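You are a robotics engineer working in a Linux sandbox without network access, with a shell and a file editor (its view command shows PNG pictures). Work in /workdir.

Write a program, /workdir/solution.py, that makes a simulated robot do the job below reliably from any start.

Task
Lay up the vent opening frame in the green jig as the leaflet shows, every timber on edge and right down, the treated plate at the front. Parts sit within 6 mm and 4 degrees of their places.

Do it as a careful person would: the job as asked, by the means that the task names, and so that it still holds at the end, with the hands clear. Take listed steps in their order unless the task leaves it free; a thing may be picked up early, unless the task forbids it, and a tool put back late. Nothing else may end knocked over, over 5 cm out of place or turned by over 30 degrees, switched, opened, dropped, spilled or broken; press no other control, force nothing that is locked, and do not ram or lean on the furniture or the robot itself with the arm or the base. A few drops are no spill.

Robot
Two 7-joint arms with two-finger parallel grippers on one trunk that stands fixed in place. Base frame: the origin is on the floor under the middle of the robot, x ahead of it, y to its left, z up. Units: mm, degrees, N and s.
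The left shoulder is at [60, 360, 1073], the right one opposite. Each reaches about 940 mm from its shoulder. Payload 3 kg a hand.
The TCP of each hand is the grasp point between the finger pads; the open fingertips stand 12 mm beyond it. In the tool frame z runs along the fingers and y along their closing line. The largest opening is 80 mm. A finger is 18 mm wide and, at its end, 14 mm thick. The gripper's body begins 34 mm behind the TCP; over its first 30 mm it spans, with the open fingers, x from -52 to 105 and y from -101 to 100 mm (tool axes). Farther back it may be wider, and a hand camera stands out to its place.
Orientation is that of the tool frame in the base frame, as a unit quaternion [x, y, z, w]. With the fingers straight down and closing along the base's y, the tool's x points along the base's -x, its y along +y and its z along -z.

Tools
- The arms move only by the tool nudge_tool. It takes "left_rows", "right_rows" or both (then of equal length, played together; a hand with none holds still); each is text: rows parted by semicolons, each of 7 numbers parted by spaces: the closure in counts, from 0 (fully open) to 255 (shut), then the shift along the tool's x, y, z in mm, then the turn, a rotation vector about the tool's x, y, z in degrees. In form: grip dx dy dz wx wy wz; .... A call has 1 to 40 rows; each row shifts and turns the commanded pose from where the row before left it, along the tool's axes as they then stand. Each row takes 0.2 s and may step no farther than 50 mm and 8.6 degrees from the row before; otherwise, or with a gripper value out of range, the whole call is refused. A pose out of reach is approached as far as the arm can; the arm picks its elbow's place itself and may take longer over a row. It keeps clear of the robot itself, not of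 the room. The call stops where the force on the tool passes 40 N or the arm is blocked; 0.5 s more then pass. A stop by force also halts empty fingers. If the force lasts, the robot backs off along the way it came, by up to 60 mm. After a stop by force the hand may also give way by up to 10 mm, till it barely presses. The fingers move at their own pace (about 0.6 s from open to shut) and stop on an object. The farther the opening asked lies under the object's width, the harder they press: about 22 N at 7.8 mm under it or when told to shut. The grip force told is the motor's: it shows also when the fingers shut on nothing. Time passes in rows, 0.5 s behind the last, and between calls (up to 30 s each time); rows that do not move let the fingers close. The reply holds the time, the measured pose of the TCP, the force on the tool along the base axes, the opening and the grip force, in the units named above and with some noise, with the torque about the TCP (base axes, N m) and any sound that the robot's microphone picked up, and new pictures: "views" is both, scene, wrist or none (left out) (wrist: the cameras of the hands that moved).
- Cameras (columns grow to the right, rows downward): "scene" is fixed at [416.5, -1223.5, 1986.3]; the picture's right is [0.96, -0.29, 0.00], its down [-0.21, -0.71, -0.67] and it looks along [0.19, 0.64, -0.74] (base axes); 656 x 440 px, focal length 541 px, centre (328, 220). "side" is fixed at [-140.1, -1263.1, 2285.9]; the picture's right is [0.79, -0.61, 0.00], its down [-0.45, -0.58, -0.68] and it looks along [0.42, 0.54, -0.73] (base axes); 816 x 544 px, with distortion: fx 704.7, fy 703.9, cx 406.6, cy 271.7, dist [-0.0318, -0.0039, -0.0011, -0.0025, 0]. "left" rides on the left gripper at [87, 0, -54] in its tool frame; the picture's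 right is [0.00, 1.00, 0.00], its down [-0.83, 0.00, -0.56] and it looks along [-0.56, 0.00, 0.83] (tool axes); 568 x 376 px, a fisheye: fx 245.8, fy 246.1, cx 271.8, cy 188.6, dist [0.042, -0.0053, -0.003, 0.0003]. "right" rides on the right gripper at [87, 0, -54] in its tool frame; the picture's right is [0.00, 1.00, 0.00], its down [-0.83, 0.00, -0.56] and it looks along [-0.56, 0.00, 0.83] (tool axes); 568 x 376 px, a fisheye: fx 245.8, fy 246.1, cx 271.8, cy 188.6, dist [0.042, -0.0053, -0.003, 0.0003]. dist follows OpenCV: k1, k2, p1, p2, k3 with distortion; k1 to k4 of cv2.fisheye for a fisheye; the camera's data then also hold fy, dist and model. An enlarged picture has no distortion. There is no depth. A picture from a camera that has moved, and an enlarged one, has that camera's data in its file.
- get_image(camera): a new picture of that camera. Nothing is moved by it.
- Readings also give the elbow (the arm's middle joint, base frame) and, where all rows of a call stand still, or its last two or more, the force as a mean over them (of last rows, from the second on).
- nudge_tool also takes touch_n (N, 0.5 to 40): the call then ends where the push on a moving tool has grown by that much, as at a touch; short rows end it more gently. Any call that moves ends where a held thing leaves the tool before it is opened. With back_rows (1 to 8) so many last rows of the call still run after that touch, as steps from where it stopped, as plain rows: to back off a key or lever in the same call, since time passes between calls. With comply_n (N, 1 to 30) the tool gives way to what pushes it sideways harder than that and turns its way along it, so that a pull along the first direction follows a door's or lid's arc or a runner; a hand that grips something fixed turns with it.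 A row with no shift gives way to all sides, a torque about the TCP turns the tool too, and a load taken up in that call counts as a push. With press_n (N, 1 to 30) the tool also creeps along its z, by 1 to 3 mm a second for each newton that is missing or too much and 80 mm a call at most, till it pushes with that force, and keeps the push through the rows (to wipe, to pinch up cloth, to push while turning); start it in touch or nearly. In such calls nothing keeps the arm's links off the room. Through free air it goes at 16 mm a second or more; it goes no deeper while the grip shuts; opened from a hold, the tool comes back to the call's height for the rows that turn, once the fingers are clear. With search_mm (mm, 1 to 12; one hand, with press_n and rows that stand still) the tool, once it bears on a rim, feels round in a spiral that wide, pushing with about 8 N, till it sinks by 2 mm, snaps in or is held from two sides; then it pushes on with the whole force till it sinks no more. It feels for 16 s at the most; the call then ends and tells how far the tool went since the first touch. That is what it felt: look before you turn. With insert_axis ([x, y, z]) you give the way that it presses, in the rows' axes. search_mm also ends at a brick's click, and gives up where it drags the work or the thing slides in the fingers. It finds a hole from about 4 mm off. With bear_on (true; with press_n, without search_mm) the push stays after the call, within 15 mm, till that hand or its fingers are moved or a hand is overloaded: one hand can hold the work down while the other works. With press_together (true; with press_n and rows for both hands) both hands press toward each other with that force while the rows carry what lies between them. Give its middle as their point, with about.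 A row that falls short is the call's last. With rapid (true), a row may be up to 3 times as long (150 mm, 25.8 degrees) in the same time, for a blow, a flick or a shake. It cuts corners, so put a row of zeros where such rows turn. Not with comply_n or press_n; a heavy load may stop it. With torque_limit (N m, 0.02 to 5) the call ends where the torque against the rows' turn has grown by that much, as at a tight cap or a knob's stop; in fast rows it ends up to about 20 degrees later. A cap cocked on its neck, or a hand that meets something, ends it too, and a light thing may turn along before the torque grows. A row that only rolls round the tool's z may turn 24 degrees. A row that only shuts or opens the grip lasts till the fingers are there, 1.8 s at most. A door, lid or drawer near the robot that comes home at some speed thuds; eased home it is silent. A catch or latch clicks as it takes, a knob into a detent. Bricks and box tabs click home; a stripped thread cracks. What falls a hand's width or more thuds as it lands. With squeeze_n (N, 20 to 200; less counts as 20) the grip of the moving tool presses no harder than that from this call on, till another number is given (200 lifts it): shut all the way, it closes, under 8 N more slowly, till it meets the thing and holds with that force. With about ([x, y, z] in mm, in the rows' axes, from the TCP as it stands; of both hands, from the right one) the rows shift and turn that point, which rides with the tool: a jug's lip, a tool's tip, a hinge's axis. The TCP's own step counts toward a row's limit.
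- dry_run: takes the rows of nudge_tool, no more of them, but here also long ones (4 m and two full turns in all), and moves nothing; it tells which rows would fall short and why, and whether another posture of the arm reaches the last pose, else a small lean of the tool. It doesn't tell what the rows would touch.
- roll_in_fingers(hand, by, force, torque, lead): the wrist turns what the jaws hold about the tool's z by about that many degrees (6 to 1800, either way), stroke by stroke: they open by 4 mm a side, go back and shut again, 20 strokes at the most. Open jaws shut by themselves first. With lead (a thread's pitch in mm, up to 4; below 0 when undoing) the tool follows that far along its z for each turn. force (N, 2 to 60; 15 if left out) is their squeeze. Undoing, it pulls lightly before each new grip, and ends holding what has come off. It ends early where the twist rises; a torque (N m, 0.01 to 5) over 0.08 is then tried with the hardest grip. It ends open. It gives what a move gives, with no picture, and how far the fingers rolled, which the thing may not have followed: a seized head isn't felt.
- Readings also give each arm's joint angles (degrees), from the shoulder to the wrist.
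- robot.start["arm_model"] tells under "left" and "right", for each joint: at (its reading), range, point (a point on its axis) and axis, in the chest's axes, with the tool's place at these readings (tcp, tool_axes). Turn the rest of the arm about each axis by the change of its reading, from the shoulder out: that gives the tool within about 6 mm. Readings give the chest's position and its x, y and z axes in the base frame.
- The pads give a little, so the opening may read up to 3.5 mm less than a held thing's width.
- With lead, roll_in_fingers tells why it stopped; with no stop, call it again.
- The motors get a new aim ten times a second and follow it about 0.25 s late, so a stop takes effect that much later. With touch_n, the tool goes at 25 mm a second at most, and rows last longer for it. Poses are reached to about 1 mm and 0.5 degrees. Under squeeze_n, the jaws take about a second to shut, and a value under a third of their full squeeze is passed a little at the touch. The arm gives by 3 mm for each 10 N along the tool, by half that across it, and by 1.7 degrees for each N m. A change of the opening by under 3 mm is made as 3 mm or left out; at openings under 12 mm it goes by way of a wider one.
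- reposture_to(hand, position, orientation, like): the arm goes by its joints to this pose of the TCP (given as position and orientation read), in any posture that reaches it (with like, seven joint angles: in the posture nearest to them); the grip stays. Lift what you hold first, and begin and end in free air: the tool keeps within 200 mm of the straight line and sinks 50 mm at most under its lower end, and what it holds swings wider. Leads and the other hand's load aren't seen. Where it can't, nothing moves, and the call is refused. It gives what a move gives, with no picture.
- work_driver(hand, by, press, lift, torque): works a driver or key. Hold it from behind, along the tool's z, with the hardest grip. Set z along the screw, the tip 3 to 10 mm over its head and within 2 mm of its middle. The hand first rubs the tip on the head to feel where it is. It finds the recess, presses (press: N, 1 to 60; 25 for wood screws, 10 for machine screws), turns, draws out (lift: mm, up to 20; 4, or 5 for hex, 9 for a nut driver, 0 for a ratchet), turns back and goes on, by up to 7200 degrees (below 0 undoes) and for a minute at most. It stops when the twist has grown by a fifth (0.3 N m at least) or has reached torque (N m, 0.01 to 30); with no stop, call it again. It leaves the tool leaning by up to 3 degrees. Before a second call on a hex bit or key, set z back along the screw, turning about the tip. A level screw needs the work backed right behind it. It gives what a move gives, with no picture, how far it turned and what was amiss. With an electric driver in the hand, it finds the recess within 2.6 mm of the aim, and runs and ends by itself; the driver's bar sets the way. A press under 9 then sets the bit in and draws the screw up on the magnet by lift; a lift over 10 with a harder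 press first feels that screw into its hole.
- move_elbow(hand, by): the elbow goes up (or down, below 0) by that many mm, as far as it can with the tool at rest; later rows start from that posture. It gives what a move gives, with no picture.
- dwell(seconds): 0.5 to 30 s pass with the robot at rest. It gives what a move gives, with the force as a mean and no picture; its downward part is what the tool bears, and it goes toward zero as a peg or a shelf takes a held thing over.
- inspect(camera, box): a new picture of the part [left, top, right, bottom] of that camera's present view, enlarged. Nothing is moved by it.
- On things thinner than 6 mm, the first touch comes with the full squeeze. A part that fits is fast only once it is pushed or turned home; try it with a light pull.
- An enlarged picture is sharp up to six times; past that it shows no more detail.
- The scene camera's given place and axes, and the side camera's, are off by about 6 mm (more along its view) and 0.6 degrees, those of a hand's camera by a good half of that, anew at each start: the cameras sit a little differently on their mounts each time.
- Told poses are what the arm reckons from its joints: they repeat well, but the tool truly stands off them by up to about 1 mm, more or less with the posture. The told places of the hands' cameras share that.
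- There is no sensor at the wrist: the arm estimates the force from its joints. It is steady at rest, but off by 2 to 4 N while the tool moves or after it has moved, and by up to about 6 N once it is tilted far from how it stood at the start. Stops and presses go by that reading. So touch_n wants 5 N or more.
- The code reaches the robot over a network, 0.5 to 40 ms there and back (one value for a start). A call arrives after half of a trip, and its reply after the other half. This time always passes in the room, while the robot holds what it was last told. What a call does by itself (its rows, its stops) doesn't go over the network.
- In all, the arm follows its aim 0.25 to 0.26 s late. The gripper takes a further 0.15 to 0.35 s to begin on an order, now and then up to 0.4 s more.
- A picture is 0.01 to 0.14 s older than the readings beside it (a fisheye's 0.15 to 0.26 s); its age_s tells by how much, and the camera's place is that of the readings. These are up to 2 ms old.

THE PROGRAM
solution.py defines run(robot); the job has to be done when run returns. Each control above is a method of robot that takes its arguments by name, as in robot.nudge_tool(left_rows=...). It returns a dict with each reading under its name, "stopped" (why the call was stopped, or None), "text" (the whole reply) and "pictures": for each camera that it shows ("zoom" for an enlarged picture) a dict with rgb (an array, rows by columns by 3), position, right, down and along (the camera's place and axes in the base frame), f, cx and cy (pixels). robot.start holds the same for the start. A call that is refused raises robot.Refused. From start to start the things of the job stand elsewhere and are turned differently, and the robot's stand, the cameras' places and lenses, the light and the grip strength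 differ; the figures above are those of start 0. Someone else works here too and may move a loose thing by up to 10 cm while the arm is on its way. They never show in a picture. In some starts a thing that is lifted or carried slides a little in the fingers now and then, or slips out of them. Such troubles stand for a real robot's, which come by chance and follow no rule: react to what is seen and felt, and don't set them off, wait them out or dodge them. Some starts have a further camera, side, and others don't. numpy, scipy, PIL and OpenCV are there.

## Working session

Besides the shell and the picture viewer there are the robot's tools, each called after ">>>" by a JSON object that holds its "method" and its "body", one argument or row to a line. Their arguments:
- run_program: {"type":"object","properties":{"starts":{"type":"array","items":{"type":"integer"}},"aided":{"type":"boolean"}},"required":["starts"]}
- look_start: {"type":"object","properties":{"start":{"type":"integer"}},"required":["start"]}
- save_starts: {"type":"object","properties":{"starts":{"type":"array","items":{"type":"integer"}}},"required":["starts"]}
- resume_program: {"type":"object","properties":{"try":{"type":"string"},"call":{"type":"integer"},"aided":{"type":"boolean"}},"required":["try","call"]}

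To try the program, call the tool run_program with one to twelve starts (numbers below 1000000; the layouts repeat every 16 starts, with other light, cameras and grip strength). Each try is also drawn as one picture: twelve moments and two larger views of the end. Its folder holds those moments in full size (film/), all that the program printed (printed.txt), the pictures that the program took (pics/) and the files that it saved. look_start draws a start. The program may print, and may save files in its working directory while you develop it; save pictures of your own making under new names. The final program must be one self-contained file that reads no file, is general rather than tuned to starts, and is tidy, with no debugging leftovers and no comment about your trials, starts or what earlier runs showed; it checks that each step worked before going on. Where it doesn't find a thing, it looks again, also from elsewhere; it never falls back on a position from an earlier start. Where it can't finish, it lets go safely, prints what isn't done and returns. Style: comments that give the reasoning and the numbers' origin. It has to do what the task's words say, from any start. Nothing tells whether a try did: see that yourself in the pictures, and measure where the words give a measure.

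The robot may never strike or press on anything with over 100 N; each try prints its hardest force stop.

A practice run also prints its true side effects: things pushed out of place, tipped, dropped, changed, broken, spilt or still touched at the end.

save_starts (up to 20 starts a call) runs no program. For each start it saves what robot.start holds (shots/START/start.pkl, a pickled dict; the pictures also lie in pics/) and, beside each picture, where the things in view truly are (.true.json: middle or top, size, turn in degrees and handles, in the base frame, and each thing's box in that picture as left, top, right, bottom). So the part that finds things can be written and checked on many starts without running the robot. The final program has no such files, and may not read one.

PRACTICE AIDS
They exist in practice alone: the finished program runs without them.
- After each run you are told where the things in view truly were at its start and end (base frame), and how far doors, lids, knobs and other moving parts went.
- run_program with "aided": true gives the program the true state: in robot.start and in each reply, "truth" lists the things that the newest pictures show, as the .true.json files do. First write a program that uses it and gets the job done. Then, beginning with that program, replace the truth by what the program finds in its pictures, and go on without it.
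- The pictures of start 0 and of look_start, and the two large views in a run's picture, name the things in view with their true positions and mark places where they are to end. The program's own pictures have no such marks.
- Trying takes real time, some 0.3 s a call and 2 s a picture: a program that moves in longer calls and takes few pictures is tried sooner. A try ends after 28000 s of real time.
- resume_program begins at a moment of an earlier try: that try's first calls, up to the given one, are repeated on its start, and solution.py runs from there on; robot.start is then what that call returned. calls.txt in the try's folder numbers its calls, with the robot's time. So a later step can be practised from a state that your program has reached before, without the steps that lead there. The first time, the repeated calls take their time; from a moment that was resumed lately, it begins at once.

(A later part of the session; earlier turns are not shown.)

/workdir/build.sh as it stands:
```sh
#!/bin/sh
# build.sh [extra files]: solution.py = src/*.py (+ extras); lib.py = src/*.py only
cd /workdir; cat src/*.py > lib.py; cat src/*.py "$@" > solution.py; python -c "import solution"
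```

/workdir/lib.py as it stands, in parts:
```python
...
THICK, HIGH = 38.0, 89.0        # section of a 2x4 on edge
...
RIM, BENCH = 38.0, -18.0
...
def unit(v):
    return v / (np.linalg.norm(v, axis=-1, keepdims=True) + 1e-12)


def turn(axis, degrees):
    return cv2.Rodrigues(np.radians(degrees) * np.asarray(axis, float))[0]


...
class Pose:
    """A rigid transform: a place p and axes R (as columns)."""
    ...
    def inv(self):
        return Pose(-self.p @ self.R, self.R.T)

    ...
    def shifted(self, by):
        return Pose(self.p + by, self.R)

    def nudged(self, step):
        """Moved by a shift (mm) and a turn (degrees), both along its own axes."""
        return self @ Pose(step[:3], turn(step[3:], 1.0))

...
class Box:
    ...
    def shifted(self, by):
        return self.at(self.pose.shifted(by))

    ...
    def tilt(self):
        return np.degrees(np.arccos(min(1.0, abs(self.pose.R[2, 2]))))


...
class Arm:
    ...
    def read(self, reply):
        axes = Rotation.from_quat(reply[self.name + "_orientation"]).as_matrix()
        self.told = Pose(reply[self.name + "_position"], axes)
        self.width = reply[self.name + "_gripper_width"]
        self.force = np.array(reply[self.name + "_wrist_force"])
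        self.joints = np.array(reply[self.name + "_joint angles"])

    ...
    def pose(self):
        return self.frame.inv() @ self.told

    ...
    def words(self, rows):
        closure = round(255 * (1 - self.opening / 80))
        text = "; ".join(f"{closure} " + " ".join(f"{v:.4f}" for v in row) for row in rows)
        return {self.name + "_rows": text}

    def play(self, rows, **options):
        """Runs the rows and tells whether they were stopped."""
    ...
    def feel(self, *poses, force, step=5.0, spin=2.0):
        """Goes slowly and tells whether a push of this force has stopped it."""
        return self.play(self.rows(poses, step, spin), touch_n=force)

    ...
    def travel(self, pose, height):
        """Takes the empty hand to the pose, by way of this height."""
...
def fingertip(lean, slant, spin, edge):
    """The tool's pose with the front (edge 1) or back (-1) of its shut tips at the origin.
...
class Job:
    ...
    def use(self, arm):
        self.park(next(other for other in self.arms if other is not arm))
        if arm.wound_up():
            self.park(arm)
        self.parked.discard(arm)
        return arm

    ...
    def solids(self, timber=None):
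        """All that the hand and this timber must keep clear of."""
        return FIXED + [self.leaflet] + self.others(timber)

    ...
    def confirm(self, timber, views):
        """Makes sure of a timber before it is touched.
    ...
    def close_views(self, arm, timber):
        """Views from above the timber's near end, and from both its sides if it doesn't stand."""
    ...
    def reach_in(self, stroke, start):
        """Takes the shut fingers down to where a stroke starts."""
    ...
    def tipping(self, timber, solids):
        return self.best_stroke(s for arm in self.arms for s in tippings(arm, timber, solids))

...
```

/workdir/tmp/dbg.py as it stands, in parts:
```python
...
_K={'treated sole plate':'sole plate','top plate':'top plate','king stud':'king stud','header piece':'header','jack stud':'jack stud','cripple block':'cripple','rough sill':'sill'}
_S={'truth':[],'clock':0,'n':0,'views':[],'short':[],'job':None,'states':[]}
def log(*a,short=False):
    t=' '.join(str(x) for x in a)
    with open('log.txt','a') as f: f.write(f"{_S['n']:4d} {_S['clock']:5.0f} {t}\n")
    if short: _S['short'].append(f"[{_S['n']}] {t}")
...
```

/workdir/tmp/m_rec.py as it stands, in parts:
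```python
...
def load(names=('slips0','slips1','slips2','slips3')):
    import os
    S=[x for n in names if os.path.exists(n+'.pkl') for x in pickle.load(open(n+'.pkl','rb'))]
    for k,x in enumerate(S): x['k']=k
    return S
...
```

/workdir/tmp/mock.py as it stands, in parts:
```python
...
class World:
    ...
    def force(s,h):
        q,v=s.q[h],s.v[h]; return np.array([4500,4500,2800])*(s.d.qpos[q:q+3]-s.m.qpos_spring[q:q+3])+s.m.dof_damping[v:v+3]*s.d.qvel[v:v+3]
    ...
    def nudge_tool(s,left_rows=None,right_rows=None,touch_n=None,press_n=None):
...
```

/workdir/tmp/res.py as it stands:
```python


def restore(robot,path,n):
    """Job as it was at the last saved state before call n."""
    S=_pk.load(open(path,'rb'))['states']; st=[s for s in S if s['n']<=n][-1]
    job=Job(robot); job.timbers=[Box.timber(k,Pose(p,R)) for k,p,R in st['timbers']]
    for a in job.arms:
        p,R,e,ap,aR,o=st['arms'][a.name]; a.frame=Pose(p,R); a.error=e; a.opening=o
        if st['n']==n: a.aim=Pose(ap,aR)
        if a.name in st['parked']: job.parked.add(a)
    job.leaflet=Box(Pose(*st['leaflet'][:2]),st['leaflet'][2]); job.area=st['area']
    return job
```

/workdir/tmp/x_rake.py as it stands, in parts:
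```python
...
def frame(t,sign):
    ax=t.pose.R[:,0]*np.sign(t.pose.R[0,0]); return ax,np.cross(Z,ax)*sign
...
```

```bash
cd /workdir; cat > tmp/lg.sh <<'E'
# lg.sh RUN from to: compact log
grep -E "${4:-STROKE|MISHAP|loose|PICK|HOME|missing \['|stop:|STUCK}" runs/$1/log.txt | awk -v a=$2 -v b=$3 '$1>=a && $1<=b' | sed -E 's/^ *([0-9]+) +[0-9]+ +/\1 /; /STROKE|PICK/s/err \[[^]]*\] yaw [-0-9.]+ truetilt [0-9]+//; s/([0-9])\.[0-9]?([] ])/\1\2/g; s/  +/ /g; s/\[ /[/g; s/ \]/]/g' | cut -c1-150
E
echo 41; sh tmp/lg.sh 026_start41 190 700 | grep -v "stop:"; echo 43; sh tmp/lg.sh 026_start43 240 330; echo 45; sh tmp/lg.sh 026_start45 200 1200 | grep -v "stop: .*touch"
```

```text
41
198 MISHAP FORCED drop [-14 231 174]
216 loose king stud [-78 362 1] h-4 t90 err [-0 0 -0] yaw 0 truetilt 90
216 STROKE left drag cost 0 king stud [-78 362 1] h-4 t90 from [-78 362 32] to [-74 412 32]
253 loose king stud [-72 407 2] h-6 t89 err [-0 -0 1] yaw 0 truetilt 90
253 STROKE left rake cost 2 king stud [-72 407 2] h-6 t89 from [-78 362 31] to [-84 310 9]
290 loose king stud [-75 413 1] h-1 t90 err [-1 -0 0] yaw -0 truetilt 90
290 STROKE left rake cost 28 king stud [-75 413 1] h-1 t90 from [-39 367 30] to [-41 314 9]
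323 loose king stud [-75 359 26] h-179 t0 err [-0 -0 0] yaw -0 truetilt 0
323 PICK left king stud [-87 396 26] h-179 t0 d18 L0 u0 o52 r0 -> slot [0 219 174]
334 MISHAP a timber isn't where it was [-87 397 26]
351 loose king stud [-75 360 26] h1 t0 err [-0 0 0] yaw 0 truetilt 0
351 PICK left king stud [-75 360 26] h1 t0 d18 L0 u0 o52 r0 -> slot [0 219 174]
365 MISHAP FORCED drop [2 219 174]
383 loose cripple [161 422 1] h-19 t90 err [-1 0 -0] yaw 0 truetilt 90
383 loose king stud [-1 353 11] h162 t77 err [-1 -0 1] yaw -0 truetilt 104
383 STROKE left drag cost 0 king stud [-1 353 11] h162 t77 from [0 357 41] to [8 382 41]
416 loose cripple [161 421 1] h-19 t90 err [-1 -0 -0] yaw -0 truetilt 90
416 loose king stud [5 368 1] h163 t90 err [-0 -0 -0] yaw -0 truetilt 90
416 STROKE left drag cost 25 cripple [161 421 1] h-19 t90 from [155 425 35] to [136 432 35]
449 loose king stud [5 368 1] h163 t90 err [-0 -0 -0] yaw -0 truetilt 90
449 loose cripple [145 428 3] h-22 t89 err [-0 -1 2] yaw -0 truetilt 90
449 PICK left cripple [145 428 3] h-22 t89 d44 L84 u-0 o80 r0 -> bench [-202 398 1]
467 MISHAP FORCED drop [-203 399 115]
485 loose king stud [4 368 1] h163 t90 err [-1 -1 -0] yaw -0 truetilt 90
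485 missing ['cripple']
500 loose king stud [5 368 1] h163 t90 err [-0 -0 -0] yaw -0 truetilt 90
500 missing ['cripple']
515 loose king stud [5 368 1] h163 t90 err [-0 -0 -0] yaw -0 truetilt 90
515 missing ['cripple']
533 loose king stud [5 368 1] h163 t90 err [-1 -0 -0] yaw -0 truetilt 90
533 missing ['cripple']
551 loose king stud [5 368 1] h163 t90 err [-0 -0 -0] yaw -0 truetilt 90
551 missing ['cripple']
566 loose king stud [6 368 1] h163 t90 err [-0 -0 -0] yaw -0 truetilt 90
566 missing ['cripple']
584 loose king stud [5 368 1] h163 t90 err [-0 -0 -0] yaw -0 truetilt 90
584 missing ['cripple']
599 loose king stud [5 368 1] h163 t90 err [-0 -0 -0] yaw -0 truetilt 90
599 missing ['cripple']
614 loose king stud [5 368 1] h163 t90 err [-0 -0 -0] yaw -0 truetilt 90
614 missing ['cripple']
629 loose king stud [5 368 1] h163 t90 err [-0 -0 -0] yaw -0 truetilt 90
629 missing ['cripple']
644 loose king stud [5 368 1] h163 t90 err [-0 -0 -0] yaw -0 truetilt 90
644 missing ['cripple']
659 loose king stud [5 368 1] h163 t90 err [-0 -0 -0] yaw -0 truetilt 90
659 missing ['cripple']
674 loose king stud [5 368 1] h163 t90 err [-0 -0 -0] yaw -0 truetilt 90
674 missing ['cripple']
674 STUCK not found: cripple
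43
240 PICK right header [110 -487 26] h3 t0 d18 L-10 u0 o52 r3 -> slot [89 1 175]
254 MISHAP FORCED drop [94 -85 173]
272 missing ['header']
287 loose header [-157 -12 133] h-90 t0 err [-300 143 15] yaw -13 truetilt 38
287 PICK right header [-157 -12 133] h-90 t0 d18 L0 u0 o52 r3 -> slot [89 1 175]
294 MISHAP a timber isn't where it was [-157 -12 133]
311 missing ['header']
326 missing ['header']
45
215 MISHAP FORCED drop [18 -230 171]
233 loose cripple [-85 -315 26] h-6 t0 err [-1 -0 0] yaw -0 truetilt 0
233 loose king stud [107 -348 1] h-179 t90 err [-0 -0 -0] yaw 0 truetilt 90
233 PICK right header [52 -450 26] h177 t0 d18 L0 u0 o52 r0 -> bench [-168 353 26]
247 MISHAP FORCED drop [-55 -64 157]
265 loose king stud [107 -348 1] h-179 t90 err [-0 -0 -0] yaw 0 truetilt 90
265 loose header [-22 -125 108] h-179 t90 err [-1 0 -0] yaw -0 truetilt 90
265 STROKE right rake cost 0 header [-22 -125 108] h-179 t90 from [-21 -170 137] to [-21 -223 116]
278 stop: stopped in row 10 (right hand): the force on the tool changed by as much as was asked; the commanded pose now [0 2 1]
296 loose king stud [107 -348 1] h-179 t90 err [-0 -0 -0] yaw 0 truetilt 90
296 loose header [-22 -126 108] h-179 t90 err [-1 -0 -0] yaw -0 truetilt 90
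296 STROKE right rake cost 2 header [-22 -126 108] h-179 t90 from [-23 -80 137] to [-23 -28 115]
309 stop: stopped in row 11 (right hand): the force on the tool changed by as much as was asked; the commanded pose now [2 0 0]
327 loose king stud [107 -348 1] h-179 t90 err [-1 -0 -0] yaw 0 truetilt 90
327 loose header [-22 -126 108] h-179 t90 err [-1 -0 -0] yaw -0 truetilt 90
327 STROKE right rake cost 33 header [-22 -126 108] h-179 t90 from [32 -170 137] to [33 -223 116]
340 stop: stopped in row 10 (right hand): the force on the tool changed by as much as was asked; the commanded pose now [1 1 1]
358 loose king stud [106 -348 1] h-179 t90 err [-1 -0 -0] yaw 0 truetilt 90
358 loose header [-20 -131 108] h178 t90 err [-0 -0 -0] yaw -0 truetilt 90
358 STROKE right rake cost 31 header [-20 -131 108] h178 t90 from [-74 -84 137] to [-73 -32 115]
371 stop: stopped in row 10 (right hand): the force on the tool changed by as much as was asked; the commanded pose now [1 -0 0]
389 loose king stud [107 -348 1] h-179 t90 err [-1 -0 -0] yaw 0 truetilt 90
389 loose header [-20 -131 108] h178 t90 err [-0 -0 -0] yaw -0 truetilt 90
389 STROKE right rake cost 49 header [-20 -131 108] h178 t90 from [-49 -175 137] to [-50 -228 116]
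402 stop: stopped in row 10 (right hand): the force on the tool changed by as much as was asked; the commanded pose now [-0 0 2]
420 loose king stud [107 -348 1] h-179 t90 err [-1 -0 -0] yaw 0 truetilt 90
420 loose header [-22 -133 108] h179 t90 err [-1 -0 -0] yaw 0 truetilt 90
420 STROKE right drag cost 8 header [-22 -133 108] h179 t90 from [-22 -133 139] to [-42 -132 139]
433 stop: stopped in row 11 (right hand): the force on the tool changed by as much as was asked; the commanded pose now [2 0 0]
451 loose king stud [107 -348 1] h-179 t90 err [-0 -0 -0] yaw 0 truetilt 90
451 loose header [-26 -133 108] h179 t90 err [-0 -0 -0] yaw 0 truetilt 90
451 STROKE left drag cost 35 header [-26 -133 108] h179 t90 from [-176 -131 141] to [-196 -130 141]
469 stop: stopped in row 9 (left hand): the force on the tool changed by as much as was asked; the commanded pose now li [1 -1 0]
488 loose king stud [107 -348 1] h-179 t90 err [-1 -0 -0] yaw 0 truetilt 90
488 loose header [-37 -133 108] h178 t90 err [-0 -0 -0] yaw -0 truetilt 90
488 STROKE right rake cost 50 header [-37 -133 108] h178 t90 from [-9 -88 137] to [-8 -35 115]
501 stop: stopped in row 10 (right hand): the force on the tool changed by as much as was asked; the commanded pose now [3 0 0]
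519 loose king stud [107 -348 1] h-179 t90 err [-0 -0 -0] yaw 0 truetilt 90
519 loose header [-35 -127 108] h-178 t90 err [-0 -0 -0] yaw -0 truetilt 90
519 STROKE right drag cost 42 header [-35 -127 108] h-178 t90 from [-35 -127 139] to [-55 -128 139]
532 stop: stopped in row 11 (right hand): the force on the tool changed by as much as was asked; the commanded pose now [1 1 -0]
550 loose king stud [106 -348 1] h-179 t90 err [-1 -0 -0] yaw 0 truetilt 90
550 loose header [-47 -127 108] h1 t90 err [-1 -0 -0] yaw -0 truetilt 90
550 STROKE right rake cost 30 header [-47 -127 108] h1 t90 from [-73 -173 137] to [-71 -226 116]
563 stop: stopped in row 11 (right hand): the force on the tool changed by as much as was asked; the commanded pose now [1 0 -0]
581 loose king stud [107 -348 1] h-179 t90 err [-0 -0 -0] yaw 0 truetilt 90
581 loose header [-46 -131 108] h1 t90 err [-0 -0 -0] yaw -0 truetilt 90
581 STROKE right drag cost 24 header [-46 -131 108] h1 t90 from [-46 -131 139] to [-47 -111 139]
594 stop: stopped in row 11 (right hand): the force on the tool changed by as much as was asked; the commanded pose now [1 0 0]
612 loose king stud [107 -348 1] h-179 t90 err [-0 -0 -0] yaw 0 truetilt 90
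612 loose header [-46 -126 108] h1 t90 err [-1 -9 -0] yaw -3 truetilt 90
612 STROKE right rake cost 36 header [-46 -126 108] h1 t90 from [-101 -81 137] to [-102 -29 116]
625 stop: stopped in row 11 (right hand): the force on the tool changed by as much as was asked; the commanded pose now [-1 1 3]
643 loose king stud [107 -347 1] h-179 t90 err [-0 0 -0] yaw 0 truetilt 90
643 loose header [-46 -116 108] h4 t90 err [-1 0 -0] yaw 0 truetilt 90
643 STROKE right rake cost 23 header [-46 -116 108] h4 t90 from [-22 -69 137] to [-26 -17 115]
656 stop: stopped in row 10 (right hand): the force on the tool changed by as much as was asked; the commanded pose now [0 0 0]
674 loose king stud [107 -347 1] h-179 t90 err [-0 0 -0] yaw 0 truetilt 90
674 loose header [-46 -114 108] h4 t90 err [-1 -0 0] yaw 0 truetilt 90
674 STROKE right rake cost 24 header [-46 -114 108] h4 t90 from [11 -155 137] to [15 -208 116]
687 stop: stopped in row 10 (right hand): the force on the tool changed by as much as was asked; the commanded pose now [0 1 0]
688 stop: stopped in row 10 (right hand): the force on the tool passed its limit at 40 N (the readings are from after th [0 0 -0]
705 loose king stud [107 -348 1] h-179 t90 err [-0 -0 -0] yaw 0 truetilt 90
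705 loose header [-46 -115 108] h4 t90 err [-1 0 0] yaw 0 truetilt 90
705 STROKE right drag cost 37 header [-46 -115 108] h4 t90 from [-46 -115 139] to [-47 -96 139]
718 stop: stopped in row 10 (right hand): the force on the tool changed by as much as was asked; the commanded pose now [1 -0 -0]
736 loose king stud [107 -348 1] h-179 t90 err [-0 0 -0] yaw 0 truetilt 90
736 loose header [-46 -108 108] h4 t90 err [-0 -5 0] yaw -2 truetilt 90
736 STROKE right rake cost 46 header [-46 -108 108] h4 t90 from [-43 -153 137] to [-39 -206 116]
745 MISHAP a timber isn't where it was [-46 -109 108]
761 loose king stud [107 -347 1] h-179 t90 err [-0 0 -0] yaw 0 truetilt 90
761 loose header [-46 -103 108] h-174 t90 err [-0 -0 0] yaw -0 truetilt 90
761 STROKE right rake cost 22 header [-46 -103 108] h-174 t90 from [-105 -63 137] to [-111 -11 116]
774 stop: stopped in row 10 (right hand): the force on the tool changed by as much as was asked; the commanded pose now [1 0 0]
775 stop: stopped in row 9 (right hand): the force on the tool passed its limit at 40 N (the readings are from after the [2 -0 -1]
792 loose king stud [107 -347 1] h-179 t90 err [-0 0 -0] yaw 0 truetilt 90
792 loose header [-47 -102 108] h-174 t90 err [-1 -0 0] yaw -0 truetilt 90
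792 STROKE right rake cost 49 header [-47 -102 108] h-174 t90 from [-70 -149 137] to [-64 -202 116]
805 stop: stopped in row 11 (right hand): the force on the tool changed by as much as was asked; the commanded pose now [1 1 -0]
823 loose king stud [107 -348 1] h-179 t90 err [-0 -0 -0] yaw 0 truetilt 90
823 loose header [-47 -102 108] h-174 t90 err [-1 0 0] yaw -0 truetilt 90
823 STROKE right drag cost 13 header [-47 -102 108] h-174 t90 from [-47 -102 139] to [-27 -100 139]
836 stop: stopped in row 11 (right hand): the force on the tool changed by as much as was asked; the commanded pose now [2 0 -1]
854 loose king stud [106 -347 1] h-179 t90 err [-1 0 -0] yaw 0 truetilt 90
854 loose header [-38 -102 108] h-174 t90 err [-1 -0 -0] yaw -0 truetilt 90
854 STROKE right rake cost 47 header [-38 -102 108] h-174 t90 from [-42 -57 137] to [-47 -4 116]
867 stop: stopped in row 11 (right hand): the force on the tool changed by as much as was asked; the commanded pose now [1 1 -0]
885 loose king stud [106 -347 1] h-179 t90 err [-1 0 -0] yaw 0 truetilt 90
885 loose header [-38 -99 108] h-174 t90 err [-1 -0 -0] yaw -0 truetilt 90
885 STROKE left drag cost 34 header [-38 -99 108] h-174 t90 from [-128 -114 141] to [-108 -112 141]
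903 stop: stopped in row 10 (left hand): the force on the tool changed by as much as was asked; the commanded pose now l [0 0 2]
904 stop: stopped in row 2 (left hand): the force on the tool passed its limit at 40 N (the readings are from after the [0 -0 0]
922 loose king stud [107 -347 1] h-179 t90 err [-1 0 -0] yaw 0 truetilt 90
922 loose header [-38 -99 108] h-174 t90 err [-1 -0 -0] yaw -0 truetilt 90
922 STROKE right drag cost 43 header [-38 -99 108] h-174 t90 from [-38 -99 139] to [-40 -79 139]
935 stop: stopped in row 11 (right hand): the force on the tool changed by as much as was asked; the commanded pose now [0 0 -1]
953 loose king stud [107 -348 1] h-179 t90 err [-0 -0 -0] yaw 0 truetilt 90
953 loose header [-38 -92 108] h-173 t90 err [-0 -7 -0] yaw -1 truetilt 90
953 STROKE right rake cost 46 header [-38 -92 108] h-173 t90 from [-15 -44 137] to [-21 8 116]
962 MISHAP a timber isn't where it was [-38 -92 108]
978 loose king stud [107 -348 1] h-179 t90 err [-0 -0 -0] yaw 0 truetilt 90
978 loose header [-38 -85 108] h-171 t89 err [-0 -0 0] yaw 0 truetilt 90
978 STROKE right rake cost 22 header [-38 -85 108] h-171 t89 from [21 -122 137] to [29 -174 116]
991 stop: stopped in row 11 (right hand): the force on the tool changed by as much as was asked; the commanded pose now [1 0 0]
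1009 loose king stud [107 -348 1] h-179 t90 err [-1 -0 -0] yaw 0 truetilt 90
1009 loose header [-38 -86 108] h-171 t89 err [-0 0 0] yaw 0 truetilt 90
1009 STROKE left drag cost 43 header [-38 -86 108] h-171 t89 from [-38 -87 142] to [-58 -90 142]
1027 stop: stopped in row 10 (left hand): the force on the tool changed by as much as was asked; the commanded pose now l [-1 -0 1]
1046 loose king stud [107 -348 1] h-179 t90 err [-0 -0 -0] yaw 0 truetilt 90
1046 loose header [-41 -87 108] h-171 t89 err [-0 -0 0] yaw 0 truetilt 90
1046 STROKE left drag cost 40 header [-41 -87 108] h-171 t89 from [-195 -109 139] to [-175 -106 139]
1084 loose king stud [107 -348 1] h-179 t90 err [-0 -0 -0] yaw 0 truetilt 90
1084 loose header [-34 -86 108] h-171 t89 err [-3 -0 0] yaw 0 truetilt 90
1084 STROKE right drag cost 45 header [-34 -86 108] h-171 t89 from [-34 -86 139] to [-28 -130 139]
1097 stop: stopped in row 11 (right hand): the force on the tool changed by as much as was asked; the commanded pose now [1 1 -0]
1115 loose king stud [107 -347 1] h-179 t90 err [-0 0 -0] yaw 0 truetilt 90
1115 loose header [-30 -85 108] h-173 t89 err [-5 37 0] yaw 2 truetilt 90
1115 STROKE right drag cost 42 header [-30 -85 108] h-173 t89 from [-30 -85 139] to [14 -80 139]
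1124 MISHAP a timber isn't where it was [-30 -86 108]
1140 loose king stud [107 -348 1] h-179 t90 err [-0 -0 -0] yaw 0 truetilt 90
1140 loose header [-26 -122 108] h-175 t90 err [-1 0 -0] yaw -0 truetilt 90
1140 STROKE right drag cost 44 header [-26 -122 108] h-175 t90 from [-26 -122 139] to [-24 -142 139]
1153 stop: stopped in row 10 (right hand): the force on the tool changed by as much as was asked; the commanded pose now [2 -0 -0]
1171 loose king stud [107 -348 1] h-179 t90 err [-0 -0 -0] yaw 0 truetilt 90
1171 loose header [-26 -126 108] h-176 t90 err [-2 7 -0] yaw -3 truetilt 90
1171 STROKE left drag cost 45 header [-26 -126 108] h-176 t90 from [-180 -142 141] to [-160 -140 141]
1183 MISHAP a timber isn't where it was [-27 -126 108]
```

```bash
cd /workdir; cat tmp/x_rake.py; cat tmp/rakesim.py | head -70; sed -n '270,282p' runs/026_start45/calls.txt | cut -c1-900; grep -c . tmp/b_a.txt; grep -E "FAIL|TIMEOUT" tmp/b_a.txt | cut -c1-200
```

```text
def tr(name):
    x=[x for x in _S['truth'] if _K.get(x['name'])==name][0]
    return np.array(x['centre'])-(711,-150,818),x['yaw'],x['tilt']
def locate(job,arm,t):
    p,yaw,tilt=tr(t.kind)
    flat=tilt>45 and tilt<135
    t.pose=Pose([p[0],p[1],1 if flat else 26.5],turn(Z,yaw)@turn(X,90*flat))
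    arm.opening=80
    V=[arm.look(t.pose.p+(-100,s*50,260),t.corners(),150) for s in(-1,1)]
    f,c=job.fit(t,V); t.pose=f.pose
    return flat,c
def frame(t,sign):
    ax=t.pose.R[:,0]*np.sign(t.pose.R[0,0]); return ax,np.cross(Z,ax)*sign
def tip(job,arm,t,sign):
    ax,n=frame(t,sign); arm.opening=0
    R=np.array([n,np.cross(Z,n),Z]).T@turn(Z,180)@DOWN
    a=Pose(t.pose.p*(1,1,0)-n*36+Z*(71-10+TIP),R)
    arm.travel(a,150); arm.move(a.shifted(n*55),step=6); arm.move(a.shifted(n*30+Z*80))
def rake(job,arm,t,sign,opening,d,pre,lam,along=0,end=78):
    ax,out=frame(t,sign); axis=np.cross(Z,out)   # turning about axis takes the top outward
    R0=np.array([-out,np.cross(Z,-out),Z]).T@turn(Z,180)@DOWN   # tool x toward the timber
    edge=t.pose.p*(1,1,0)+out*44.5+Z*BENCH+ax*along
    def hand(phi,press):
        if phi<=45: pivot,rel=-3*out,(3-d)*out+38*Z
        else: pivot,rel=1.24*out,-d*out+35*Z
        r=turn(axis,phi)@rel; c=edge+pivot+r-press*unit(r)
        R=turn(axis,lam*phi/75)@R0
        return Pose(c-R@(9,0,TIP),R)
    arm.opening=opening
    arm.travel(hand(0,-15),150)
    hit=arm.feel(hand(0,5),force=5,step=2); z=(arm.pose.p-hand(0,0).p).round(1); F=[]
    for seg in ([0],[5,10,15,20],[25,30,35,40],[45,50,55,60],[65,70,end]):
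        st=arm.play(arm.rows([hand(p,pre*max(1-p/70,0)).shifted(Z*(z[2]+0.7)) for p in seg],2.5,2))
        F.append((round(float(arm.force@out)),round(float(arm.force[2])),tr(t.kind)[2]))
        if st: break
    arm.move(arm.pose.shifted(out*14+3*Z),step=3); arm.move(arm.pose.shifted(out*4+Z*130),step=15)
    return bool(hit),z[2],F
def _run(robot):
    job=restore(robot,'/workdir/runs/020_start0/dbg.pkl',471); arm=job.arms[0]
    job.use(arm); job.area=np.array([-70,-520]),np.array([-60,-510]); job.move_aside(job.loose(),arm); t=job.loose()[0]; flat=False
    for par in ((0,8,4,8),(80,8,4,8),(0,8,6,8),(0,11,6,8),(0,6,3,8),(0,8,2,8)):
        if not flat:
            tip(job,arm,t,1 if t.pose.p[1]<-470 else -1); flat,c=locate(job,arm,t)
        if not flat: print('not flat',tr('sill')); continue
        b=tr('sill'); r=rake(job,arm,t,-1 if t.pose.p[1]>-480 else 1,*par); print(par,round(c,2),b,r,tr('sill'))
        flat,c=locate(job,arm,t)
import mujoco,numpy as np,sys
def model(W,mb,mf,kz,ku,lam,rnd):
    c=3;a,b=44.5,19
    sec=[(s*(a-c),t*b) for s in(-1,1) for t in(-1,1)]+[(s*a,t*(b-c)) for s in(-1,1) for t in(-1,1)]
    tv=' '.join(f'{x/1e3} {y/1e3} {z/1e3}' for x,z in sec for y in(-100,100))
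    fs=[(s*(9-rnd),0) for s in(-1,1)]+[(s*9,rnd) for s in(-1,1)]+[(s*10.5,46) for s in(-1,1)]
    L=np.radians(lam); rot=lambda x,z:((x+9)*np.cos(L)+z*np.sin(L),-(x+9)*np.sin(L)+z*np.cos(L))
    fv=' '.join(f'{rot(x,z)[0]/1e3} {y/1e3} {rot(x,z)[1]/1e3}' for x,z in fs for y in(-14,14))
    return mujoco.MjModel.from_xml_string(f'''<mujoco><option timestep="0.002" cone="elliptic" impratio="10" integrator="implicitfast"/><default><geom solref="0.005 1" solimp="0.95 0.99 0.001"/></default>
<asset><mesh name="t" vertex="{tv}"/><mesh name="f" vertex="{fv}"/></asset><worldbody><geom type="plane" size="1 1 1" friction="{mb}"/>
<body pos="-0.0445 0 0.019"><joint type="slide" axis="1 0 0"/><joint type="slide" axis="0 0 1"/><joint axis="0 1 0"/><geom type="mesh" mesh="t" mass="{W/9.81}" friction="{mb}"/></body>
<body gravcomp="1"><joint name="u" type="slide" axis="1 0 0" damping="{2*np.sqrt(ku*3e3)}"/><joint name="z" type="slide" axis="0 0 1" damping="{2*np.sqrt(kz*3e3)}"/><geom type="mesh" mesh="f" mass="3" friction="{mf}"/></body></worldbody>
<actuator><position joint="u" kp="{ku*1e3}"/><position joint="z" kp="{kz*1e3}"/></actuator></mujoco>''')
rng=np.random.default_rng(0)
def cases(n,lam):
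    out=[]
    for i in range(n):
        p=dict(W=rng.choice([3.2,4.4,5,6.2,7.4]),mb=rng.uniform(.3,.6),mf=rng.uniform(.75,1.2),kz=rng.uniform(1.7,3.5),ku=rng.uniform(2,7),lam=lam,rnd=rng.uniform(.3,2))
        out.append((model(**p),p,rng.uniform(-2,2),rng.uniform(-1,1),rng.uniform(-.25,.25)))
    return out
def trial(case,x,verbose=False):
    m,p,du,dz,cp=case; d=mujoco.MjData(m); ov,pre,u1,z1,u2,z2,u3,z3=x
    pre=pre*p['W']/5
    pts=[(0,-3),(0,pre),(u1,z1+pre*.7),(u2,z2+pre*.3),(u3,z3),(u3+16,z3-3)]
    P=np.array([(-ov+du+u,38+dz*(i>0)-z+cp*min(u,5)) for i,(u,z) in enumerate(pts)])/1e3
    d.qpos[3:]=P[0]; peak=0
    for a,b in zip(P,P[1:]):
        n=max(int(np.linalg.norm(b-a)/0.015/0.02),3)
        for k in range(n):
            d.ctrl[:]=a+(b-a)*(k+1)/n; mujoco.mj_step(m,d,10); peak=max(peak,np.hypot(*d.actuator_force))
        if verbose: print(np.degrees(d.qpos[2]).round(),(d.qpos[0]*1e3).round(),d.actuator_force.round(),end=' | ')
    mujoco.mj_step(m,d,300)
    return abs(np.degrees(d.qpos[2])-90)<10 and peak<38,peak,d.qpos[0]*1e3
if __name__=='__main__':
    lam=float(sys.argv[1]); C=cases(40,lam)
    mu=np.array([9,7,16,1,27,10,33,24.]); sd=np.array([2,2,4,2,4,4,4,1.5])
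    for it in range(7):
        X=mu+sd*rng.normal(size=(36,8)); X[:,7]=np.minimum(X[:,7],27)
        S=np.array([np.mean([trial(c,x)[0] for c in C]) for x in X]); E=X[np.argsort(-S)[:9]]
        mu=E.mean(0); sd=0.6*E.std(0)+0.4*sd
        print(it,S.max(),S.mean().round(2),mu.round(1),sd.round(1),flush=True)
    R=[trial(c,mu) for c in cases(200,lam)]; print('test',np.mean([r[0] for r in R]),np.percentile([r[1] for r in R],[50,95]).round(),np.percentile([r[2] for r in R if r[0]],[5,50,95]).round())
270 448.1 s nudge_tool
271 448.1 s inspect
272 450.2 s nudge_tool
273 451.1 s nudge_tool
274 451.2 s inspect
275 456.9 s nudge_tool
276 458.0 s nudge_tool
277 459.3 s nudge_tool
278 461.8 s nudge_tool
279 467.3 s nudge_tool
280 470.0 s nudge_tool
281 471.3 s nudge_tool
282 475.4 s nudge_tool
301
17 FAIL 42s kin flat pitched bench low | lki rki:drag0 rki:drag33 rki:drag30 rki:drag18 rki:rake20 rki:drag20 rki:rake18 rki:drag1 rki:rake47 rki:drag41 rki:drag30 rki:drag0 rki:rake9 rki rhe rhe:home
103 FAIL 11s kin edge pitched jig low | rki>-6,-367 STUCK no top plate can be got to its place  
46 TIMEOUT
141 FAIL 16s kin edge pitched jig low | rki>-9,-409 STUCK no top plate can be got to its place  
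190 TIMEOUT
242 TIMEOUT
305 FAIL 10s kin edge pitched jig low | lki>-94,338 STUCK no top plate can be got to its place  
415 FAIL 27s top flat level jig low | rki>60,-409 rto:drag8 rto:drag47 rto:lever48 rto:drag91 rto:drag129 rto:lever65 rto:drag175 rto:drag199 rto:drag139 STUCK no top plate can be got to its place  
```

```bash
cd /workdir; cat > tmp/x.py <<'E'

def tr(name,near):
    x=min((x for x in _S['truth'] if _K.get(x['name'])==name),key=lambda x:np.linalg.norm(np.array(x['centre'])-(711,-150,818)-near))
    return np.array(x['centre'])-(711,-150,818),x['yaw'],x['tilt']
def _run(robot):
    job=restore(robot,'/workdir/runs/026_start45/dbg.pkl',265); job.patience=50
    t=[t for t in job.timbers if t.kind=='header' and t.tilt()>50][0]
    m=job.tipping(t,job.solids(t)); arm=job.use(m.arm); arm.opening=80
    planned=t.pose
    job.confirm(t,job.close_views(arm,t))
    start,touch,*rest=(t.pose@planned.inv()@p for p in m.path)
    job.reach_in(m,start); way=unit(touch.p-start.p); print('F0',arm.force)
    if arm.feel(touch.shifted(4*way),force=5,step=2):
        print(_S['reply']['text'][:900]); print('off',arm.pose.p-touch.p)
        rest=[p.shifted(way*((arm.pose.p-touch.p)@way)) for p in rest]
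    rows=arm.rows(rest,3,2)
    for i in range(0,len(rows),2):
        arm.play(rows[i:i+2]); a=(arm.frame.inv()@arm.aim).p-touch.p
        print(a[1:],(arm.pose.p-touch.p)[1:],arm.force,*tr('header',t.pose.p))
        if i in(6,10): robot.inspect(camera=arm.name,box=[170,60,380,270])
    arm.play(arm.rows([arm.pose.shifted(100 * Z)], 12, 2)); print(*tr('header',t.pose.p))
E
./build.sh tmp/dbg.py tmp/res.py tmp/x.py
```

```text
(no output)
```

>>> {"method": "resume_program", "body": {
  "try": "026_start45",
  "call": 265,
  "aided": true
}}

```text
start 45: the program crashed; ended at 435 s after 0 calls; force stops 0; side effects: none; picture: runs/027_start45/film.png
truly, at the start (base frame, mm): treated sole plate middle [704.0, 265.0, 844.0], turned 0.0 degrees; top plate middle [732.0, -538.0, 844.0], turned 0.0 degrees; king stud middle [651.0, 188.0, 844.0], turned -4.0 degrees; king stud middle [849.0, -461.0, 844.0], turned 0.0 degrees; header piece middle [732.0, 334.0, 844.0], turned -3.0 degrees; header piece middle [763.0, -601.0, 844.0], turned -2.0 degrees; jack stud middle [610.0, 461.0, 844.0], turned 16.0 degrees; jack stud middle [879.0, 433.0, 844.0], turned 20.0 degrees; cripple block middle [913.0, 172.0, 844.0], turned -6.0 degrees; cripple block middle [629.0, -461.0, 844.0], turned 0.0 degrees; cripple block middle [523.0, -478.0, 844.0], turned 11.0 degrees; rough sill middle [624.0, -740.0, 844.0], turned 13.0 degrees
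truly, at the end (base frame, mm): treated sole plate middle [548.0, -149.0, 862.0], turned -90.0 degrees; top plate middle [874.0, -149.0, 862.0], turned 90.0 degrees; king stud middle [711.0, 73.0, 862.0], turned 0.0 degrees; king stud middle [818.0, -498.0, 819.0], turned 0.0 degrees; header piece middle [732.0, 334.0, 844.0], turned -3.0 degrees; header piece middle [689.0, -276.0, 926.0], turned 1.0 degrees; jack stud middle [610.0, 461.0, 844.0], turned 16.0 degrees; jack stud middle [879.0, 433.0, 844.0], turned 20.0 degrees; cripple block middle [702.0, 415.0, 844.0], turned 15.0 degrees; cripple block middle [626.0, -465.0, 844.0], turned -6.0 degrees; cripple block middle [523.0, -478.0, 844.0], turned 11.0 degrees; rough sill middle [624.0, -740.0, 844.0], turned 13.0 degrees
Traceback (most recent call last):
  File "solution.py", line 2109, in run
    t0=_tm.time(); _S['rng']=np.random.default_rng(int(abs(robot.start['pictures']['scene']['position'][0])*100)+_S.get('seed',0))
                                                           ~~~~~~~~~~~~~~~~~~~~~~~^^^^^^^^^
KeyError: 'scene'
```

```bash
cd /workdir; sed -i "s/int(abs(robot.start\['pictures'\]\['scene'\]\['position'\]\[0\])\*100)/int(abs(robot.start['left_position'][0])*100)/" tmp/dbg.py; ./build.sh tmp/dbg.py tmp/res.py tmp/x.py
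```

```text
(no output)
```

>>> {"method": "resume_program", "body": {
  "try": "026_start45",
  "call": 265,
  "aided": true
}}

```text
start 45: the program ran to its end; ended at 472 s after 29 calls; force stops 0; side effects: none; picture: runs/028_start45/film.png
truly, at the start (base frame, mm): treated sole plate middle [704.0, 265.0, 844.0], turned 0.0 degrees; top plate middle [732.0, -538.0, 844.0], turned 0.0 degrees; king stud middle [651.0, 188.0, 844.0], turned -4.0 degrees; king stud middle [849.0, -461.0, 844.0], turned 0.0 degrees; header piece middle [732.0, 334.0, 844.0], turned -3.0 degrees; header piece middle [763.0, -601.0, 844.0], turned -2.0 degrees; jack stud middle [610.0, 461.0, 844.0], turned 16.0 degrees; jack stud middle [879.0, 433.0, 844.0], turned 20.0 degrees; cripple block middle [913.0, 172.0, 844.0], turned -6.0 degrees; cripple block middle [629.0, -461.0, 844.0], turned 0.0 degrees; cripple block middle [523.0, -478.0, 844.0], turned 11.0 degrees; rough sill middle [624.0, -740.0, 844.0], turned 13.0 degrees
truly, at the end (base frame, mm): treated sole plate middle [548.0, -149.0, 862.0], turned -90.0 degrees; top plate middle [874.0, -149.0, 862.0], turned 90.0 degrees; king stud middle [711.0, 73.0, 862.0], turned 0.0 degrees; king stud middle [818.0, -498.0, 819.0], turned 0.0 degrees; header piece middle [732.0, 334.0, 844.0], turned -3.0 degrees; header piece middle [688.0, -278.0, 926.0], turned 1.0 degrees; jack stud middle [610.0, 461.0, 844.0], turned 16.0 degrees; jack stud middle [879.0, 433.0, 844.0], turned 20.0 degrees; cripple block middle [702.0, 415.0, 844.0], turned 15.0 degrees; cripple block middle [626.0, -465.0, 844.0], turned -6.0 degrees; cripple block middle [523.0, -478.0, 844.0], turned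 11.0 degrees; rough sill middle [624.0, -740.0, 844.0], turned 13.0 degrees
F0 [ 1.2 -0.4 -0.5]
clock: 456.0
left_position: [468.8, 589.4, 1200.2]
left_orientation: [-0.003, 1.0, -0.001, 0.0]
left_wrist_force: [-1.0, -0.3, 0.2]
left_moment: [-0.03, -0.04, 0.03]
left_gripper_width: 48.0
left_finger_force: 0.1
left_joint angles: [-57.1, -18.5, 23.9, 117.5, 7.5, 79.6, -35.5]
left_elbow: [73.1, 317.9, 1397.0]
right_position: [688.7, -321.3, 957.2]
right_orientation: [0.7, 0.71, 0.048, -0.05]
right_wrist_force: [0.4, 0.8, 0.3]
right_moment: [-0.05, 0.11, 0.28]
right_gripper_width: 0.0
right_finger_force: 29.5
right_joint angles: [7.2, 21.2, -5.9, 107.4, 12.8, 52.3, 83.0]
right_elbow: [249.9, -345.1, 1337.9]
right joints allow a turn about the tool's z of: [40.0, -330.0]
chest position: [-0.1, 0.1, 1072.9]
chest axes: [[1.0, 0.0, 0.0], [0.0, 1.0, 0.0], [0.0, 0.0, 1.0]]
stopped in row 10 (right hand): the force on the tool changed by as much as was asked; the commanded pose now lies on th
off [-0.4 -0.5  1.2]
[-0.3 -1.7] [-0.5  1.1] [-1.5  0.4  5.6] [ -22. -126.  108.] 1.0 90
[-1.2 -6.4] [-0.6  1.1] [-4.6  0.6 14.6] [ -22. -126.  108.] 1.0 90
[-3.7  0.7] [-3.7  0.7] [-1.7  4.9 13.3] [ -22. -126.  108.] 1.0 90
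[-9.5  0.4] [-12.2  -6.2] [1.5 0.4 1.1] [ -23. -128.  108.] 1.0 90
[-14.9  -1.3] [-17.2  -8.5] [0.9 1.9 0.3] [ -23. -128.  108.] 1.0 90
[-20.1  -3.7] [-23.3 -10.8] [ 0.8  0.8 -0.1] [ -23. -128.  108.] 1.0 90
[-28.2 -14.2] [-28.2 -14.2] [-0.6  0.3 -0.1] [ -23. -128.  108.] 1.0 90
[-32.3 -18.3] [-32.  -18.2] [0.4 0.9 1.6] [ -23. -128.  108.] 1.0 90
[-36.5 -22.3] [-36.2 -22.6] [ 1.2  0.  -0.6] [ -23. -128.  108.] 1.0 90
[-41.7 -22.6] [-40.8 -22.9] [-0.2  1.3 -0.8] [ -23. -128.  108.] 1.0 90
[-47.4 -21.5] [-47.2 -21.8] [ 0.1  1.2 -1.3] [ -23. -128.  108.] 1.0 90
[-52.1 -20.6] [-51.5 -20.8] [ 0.3  0.6 -1.8] [ -23. -128.  108.] 1.0 90
[-53.1 -20.4] [-52.6 -20.8] [ 0.6  0.  -1.6] [ -23. -128.  108.] 1.0 90
[ -23. -128.  108.] 1.0 90
[29] END 31s real, 3 views, open 9
```

```bash
cd /workdir; cat > tmp/xlib.py <<'E'

def tr(name,near):
    x=min((x for x in _S['truth'] if _K.get(x['name'])==name),key=lambda x:np.linalg.norm(np.array(x['centre'])-(711,-150,818)-near))
    return np.array(x['centre'])-(711,-150,818),x['yaw'],x['tilt']
def raw(arm,rows,**k):
    r=arm.robot.nudge_tool(**arm.words(rows),**k); arm.read(r)
    for row in rows: arm.aim=arm.aim.nudged(row)
    if r['stopped']: arm.aim=Pose(arm.told.p,arm.aim.R)
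    return r['stopped']
def line(arm,by,n): return [[*(np.array(by,float)@arm.aim.R/n),0,0,0]]*n
E
cat > tmp/x.py <<'E'
def _run(robot):
    job=restore(robot,'/workdir/runs/026_start45/dbg.pkl',265); job.patience=50
    t=[t for t in job.timbers if t.kind=='header' and t.tilt()>50][0]
    arm=job.use(job.arms[0]); arm.opening=0
    for lean,top,way in ((8,(16,-40,RIM),-1),(0,(16,-40,RIM),-1),(8,(-22,-120,127),-1),(0,(-22,-130,127),1)):
        if top[2]==RIM: top=(16,40,RIM)
        p=Pose(top,turn(Z,-90))@fingertip(lean,0,0,-np.sign(lean))
        arm.travel(p.shifted(15*Z),200); arm.feel(p.shifted(-5*Z),force=5,step=2); p0=arm.pose.p
        raw(arm,line(arm,(0,0,-9),3)); print(lean,top,'touch',p0-p.p,'F',arm.force)
        for i in range(5):
            raw(arm,line(arm,(0,4*way,0),2)); print('  ',4*way*(i+1),arm.pose.p-p0,arm.force,*tr('header',t.pose.p))
        raw(arm,line(arm,(0,0,30),4))
E
./build.sh tmp/dbg.py tmp/res.py tmp/xlib.py tmp/x.py
```

```text
(no output)
```

>>> {"method": "resume_program", "body": {
  "try": "026_start45",
  "call": 265,
  "aided": true
}}

```text
start 45: the program ran to its end; ended at 498 s after 43 calls; force stops 0; side effects: none; picture: runs/029_start45/film.png
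truly, at the start (base frame, mm): treated sole plate middle [704.0, 265.0, 844.0], turned 0.0 degrees; top plate middle [732.0, -538.0, 844.0], turned 0.0 degrees; king stud middle [651.0, 188.0, 844.0], turned -4.0 degrees; king stud middle [849.0, -461.0, 844.0], turned 0.0 degrees; header piece middle [732.0, 334.0, 844.0], turned -3.0 degrees; header piece middle [763.0, -601.0, 844.0], turned -2.0 degrees; jack stud middle [610.0, 461.0, 844.0], turned 16.0 degrees; jack stud middle [879.0, 433.0, 844.0], turned 20.0 degrees; cripple block middle [913.0, 172.0, 844.0], turned -6.0 degrees; cripple block middle [629.0, -461.0, 844.0], turned 0.0 degrees; cripple block middle [523.0, -478.0, 844.0], turned 11.0 degrees; rough sill middle [624.0, -740.0, 844.0], turned 13.0 degrees
truly, at the end (base frame, mm): treated sole plate middle [548.0, -149.0, 862.0], turned -90.0 degrees; top plate middle [874.0, -149.0, 862.0], turned 90.0 degrees; king stud middle [711.0, 73.0, 862.0], turned 0.0 degrees; king stud middle [818.0, -498.0, 819.0], turned 0.0 degrees; header piece middle [732.0, 334.0, 844.0], turned -3.0 degrees; header piece middle [688.0, -277.0, 926.0], turned -1.0 degrees; jack stud middle [610.0, 461.0, 844.0], turned 16.0 degrees; jack stud middle [879.0, 433.0, 844.0], turned 20.0 degrees; cripple block middle [702.0, 415.0, 844.0], turned 15.0 degrees; cripple block middle [626.0, -465.0, 844.0], turned -6.0 degrees; cripple block middle [523.0, -478.0, 844.0], turned 11.0 degrees; rough sill middle [624.0, -740.0, 844.0], turned 13.0 degrees
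8 (16, 40, 38.0) touch [-0.3 -0.   2.8] F [-5.9  0.  15.6]
   -4 [0. 0. 0.] [-2.2  7.2 14.4] [ -22. -126.  108.] 1.0 90
   -8 [-0.  -0.1  0.1] [-1.8 13.7 14.1] [ -22. -126.  108.] 1.0 90
   -12 [-0.  -3.4 -0.1] [-0.6 13.9 14.7] [ -22. -126.  108.] 1.0 90
   -16 [-0.2 -7.   0.1] [-0.9 13.7 14.7] [ -22. -126.  108.] 1.0 90
   -20 [ -0.  -10.4   0.1] [ 0.3 14.2 14.1] [ -22. -126.  108.] 1.0 90
0 (16, 40, 38.0) touch [-0.3  0.4  0.1] F [-6.4 -2.3 15.6]
   -4 [0. 0. 0.] [-2.5  5.6 14.1] [ -22. -126.  108.] 1.0 90
   -8 [0.  0.  0.1] [-2.4 12.2 13.6] [ -22. -126.  108.] 1.0 90
   -12 [-0.  -3.6  0.2] [-0.5 13.6 13.9] [ -22. -126.  108.] 1.0 90
   -16 [-0.  -7.5  0.2] [-1.3 13.2 12.7] [ -22. -126.  108.] 1.0 90
   -20 [  0.1 -11.4   0.1] [-1.4 12.7 11.9] [ -22. -126.  108.] 1.0 90
8 (-22, -120, 127) touch [ 0.3 -0.3  2.6] F [-5.2 -0.7 17.2]
   -4 [ 0.1 -0.1 -0.2] [-2.8  4.9 17. ] [ -22. -126.  108.] 1.0 90
   -8 [ 0.9 -4.   0. ] [-0.6  6.9 16.1] [ -22. -127.  108.] 1.0 90
   -12 [ 1.4 -7.7  0. ] [ 0.6  7.1 16.4] [ -22. -128.  108.] 1.0 90
   -16 [  1.1 -11.8  -0.1] [ 1.4  7.  14.9] [ -23. -129.  108.] 1.0 90
   -20 [  0.7 -18.7   0.1] [ 1.6  1.4 15.6] [ -22. -135.  108.] -1.0 90
0 (-22, -130, 127) touch [ 0.2 -0.6  0.1] F [-5.7 -0.5 17.4]
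   4 [ 0.4  1.  -0.1] [-1.9 -5.  16.6] [ -22. -135.  108.] -1.0 90
   8 [1.  4.8 0. ] [-0.1 -5.8 16.4] [ -22. -133.  108.] -1.0 90
   12 [ 1.   8.9 -0.1] [ 1.4 -7.  15.7] [ -22. -131.  108.] -1.0 90
   16 [ 1.1 13.   0.1] [ 1.7 -6.5 14.7] [ -22. -129.  108.] -1.0 90
   20 [ 0.9 16.7  0. ] [ 2.  -7.6 14.9] [ -22. -128.  108.] -1.0 90
[43] END 48s real, 0 views, open 9
```

```bash
cd /workdir; cat > tmp/x.py <<'E'
def rub(arm,p,way,tag):
    arm.travel(p.shifted(15*Z),200); arm.feel(p.shifted(-8*Z),force=5,step=2); p0=arm.pose.p
    raw(arm,line(arm,(0,0,-8),3)); F=[]
    for i in range(3):
        raw(arm,line(arm,np.array(way)*(9 if i==0 else 4),3)); F.append(f"{(arm.pose.p-p0)@way:.1f}:{-arm.force@way:.1f}/{arm.force[2]:.1f}")
    print(tag,round((p0-p.p)[2],1),*F); raw(arm,line(arm,(0,0,30),4))
def _run(robot):
    job=restore(robot,PATH,CALL); arm=job.use(job.arms[0])
    for op in(0,40):
      arm.opening=op
      for lean,slant in((0,0),(8,0),(0,10))[:3 if op==0 else 1]:
        rub(arm,Pose((-162,-40,HIGH),turn(Z,0))@fingertip(lean,slant,0,-np.sign(lean)),-Y,f'sole o{op} l{lean} s{slant}')
    arm.opening=0
    rub(arm,Pose((-60,-222,HIGH),turn(Z,-90))@fingertip(0,0,0,0),X,'king')
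    rub(arm,Pose((-60,222,HIGH),turn(Z,-90))@fingertip(0,0,0,0),X,'king2')
    rub(arm,Pose((-245,-150,BENCH),turn(Z,0))@fingertip(0,0,0,0),-Y,'bench')
E
for r in "026_start44 1000"; do set -- $r; echo "PATH,CALL='/workdir/runs/$1/dbg.pkl',$2" > tmp/xp.py; done; sh tmp/lg.sh 026_start44 600 900 | grep -v stop: | cut -c1-130
```

```text
613 MISHAP FORCED drop [32 -162 172]
631 loose cripple [-190 -420 1] h146 t90 err [-0 -0 0] yaw -0 truetilt 90
631 loose header [88 -318 77] h-80 t86 err [-1 -0 0] yaw -0 truetilt 87
631 STROKE right rake cost 22 header [88 -318 77] h-80 t86 from [28 -246 140] to [-21 -246 120]
662 loose cripple [-191 -420 1] h145 t90 err [-1 -0 -0] yaw -0 truetilt 90
662 loose header [40 -341 100] h-84 t24 err [-1 -0 1] yaw -0 truetilt 25
662 PICK right header [40 -341 100] h-84 t24 d18 L10 u0 o52 r3 -> slot [89 1 175]
678 MISHAP there is no way to carry a timber [50 -349 123]
705 loose cripple [-190 -420 1] h146 t90 err [-0 -0 0] yaw -0 truetilt 90
705 PICK right header [54 -380 26] h165 t0 d18 L5 u0 o52 r3 -> slot [89 1 175]
728 HOME right header [96 0 44] h-90 t0 err [-2 0 0] yaw 0 truetilt 0
740 PICK left header [77 483 26] h-0 t0 d18 L0 u0 o52 r0 -> bench [-185 353 26]
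762 PICK right header [-185 353 26] h0 t0 d12 L0 u0 o52 r0 -> slot [80 1 174]
793 PICK left jack stud [-150 575 26] h167 t0 d12 L0 u0 o52 r0 -> slot [-39 179 174]
824 PICK left jack stud [208 589 26] h162 t0 d18 L-15 u28 o52 r0 -> bench [-205 368 26]
844 PICK right jack stud [-204 369 26] h165 t0 d12 L0 u0 o52 r0 -> slot [-39 -179 174]
875 PICK right cripple [-225 -338 26] h173 t0 d18 L0 u0 o80 r0 -> slot [-76 -140 162]
895 HOME right cripple [-80 -144 44] h180 t0 err [-3 0 0] yaw 1 truetilt 0
```

```bash
cd /workdir; echo "PATH,CALL='/workdir/runs/020_start0/dbg.pkl',471" > tmp/xp.py; ./build.sh tmp/dbg.py tmp/res.py tmp/xlib.py tmp/xp.py tmp/x.py; python - <<'E'
import pickle
S=pickle.load(open('/workdir/runs/020_start0/dbg.pkl','rb'))['states']; print([s['n'] for s in S], S[-1]['area'])
E
```

```text
[87, 117, 149, 181, 213, 238, 250, 272, 303, 334, 354, 385, 404, 416, 435, 447, 471, 474] (array([-183.6525797 , -580.81682811]), array([123.1226027 , 606.67562543]))
```

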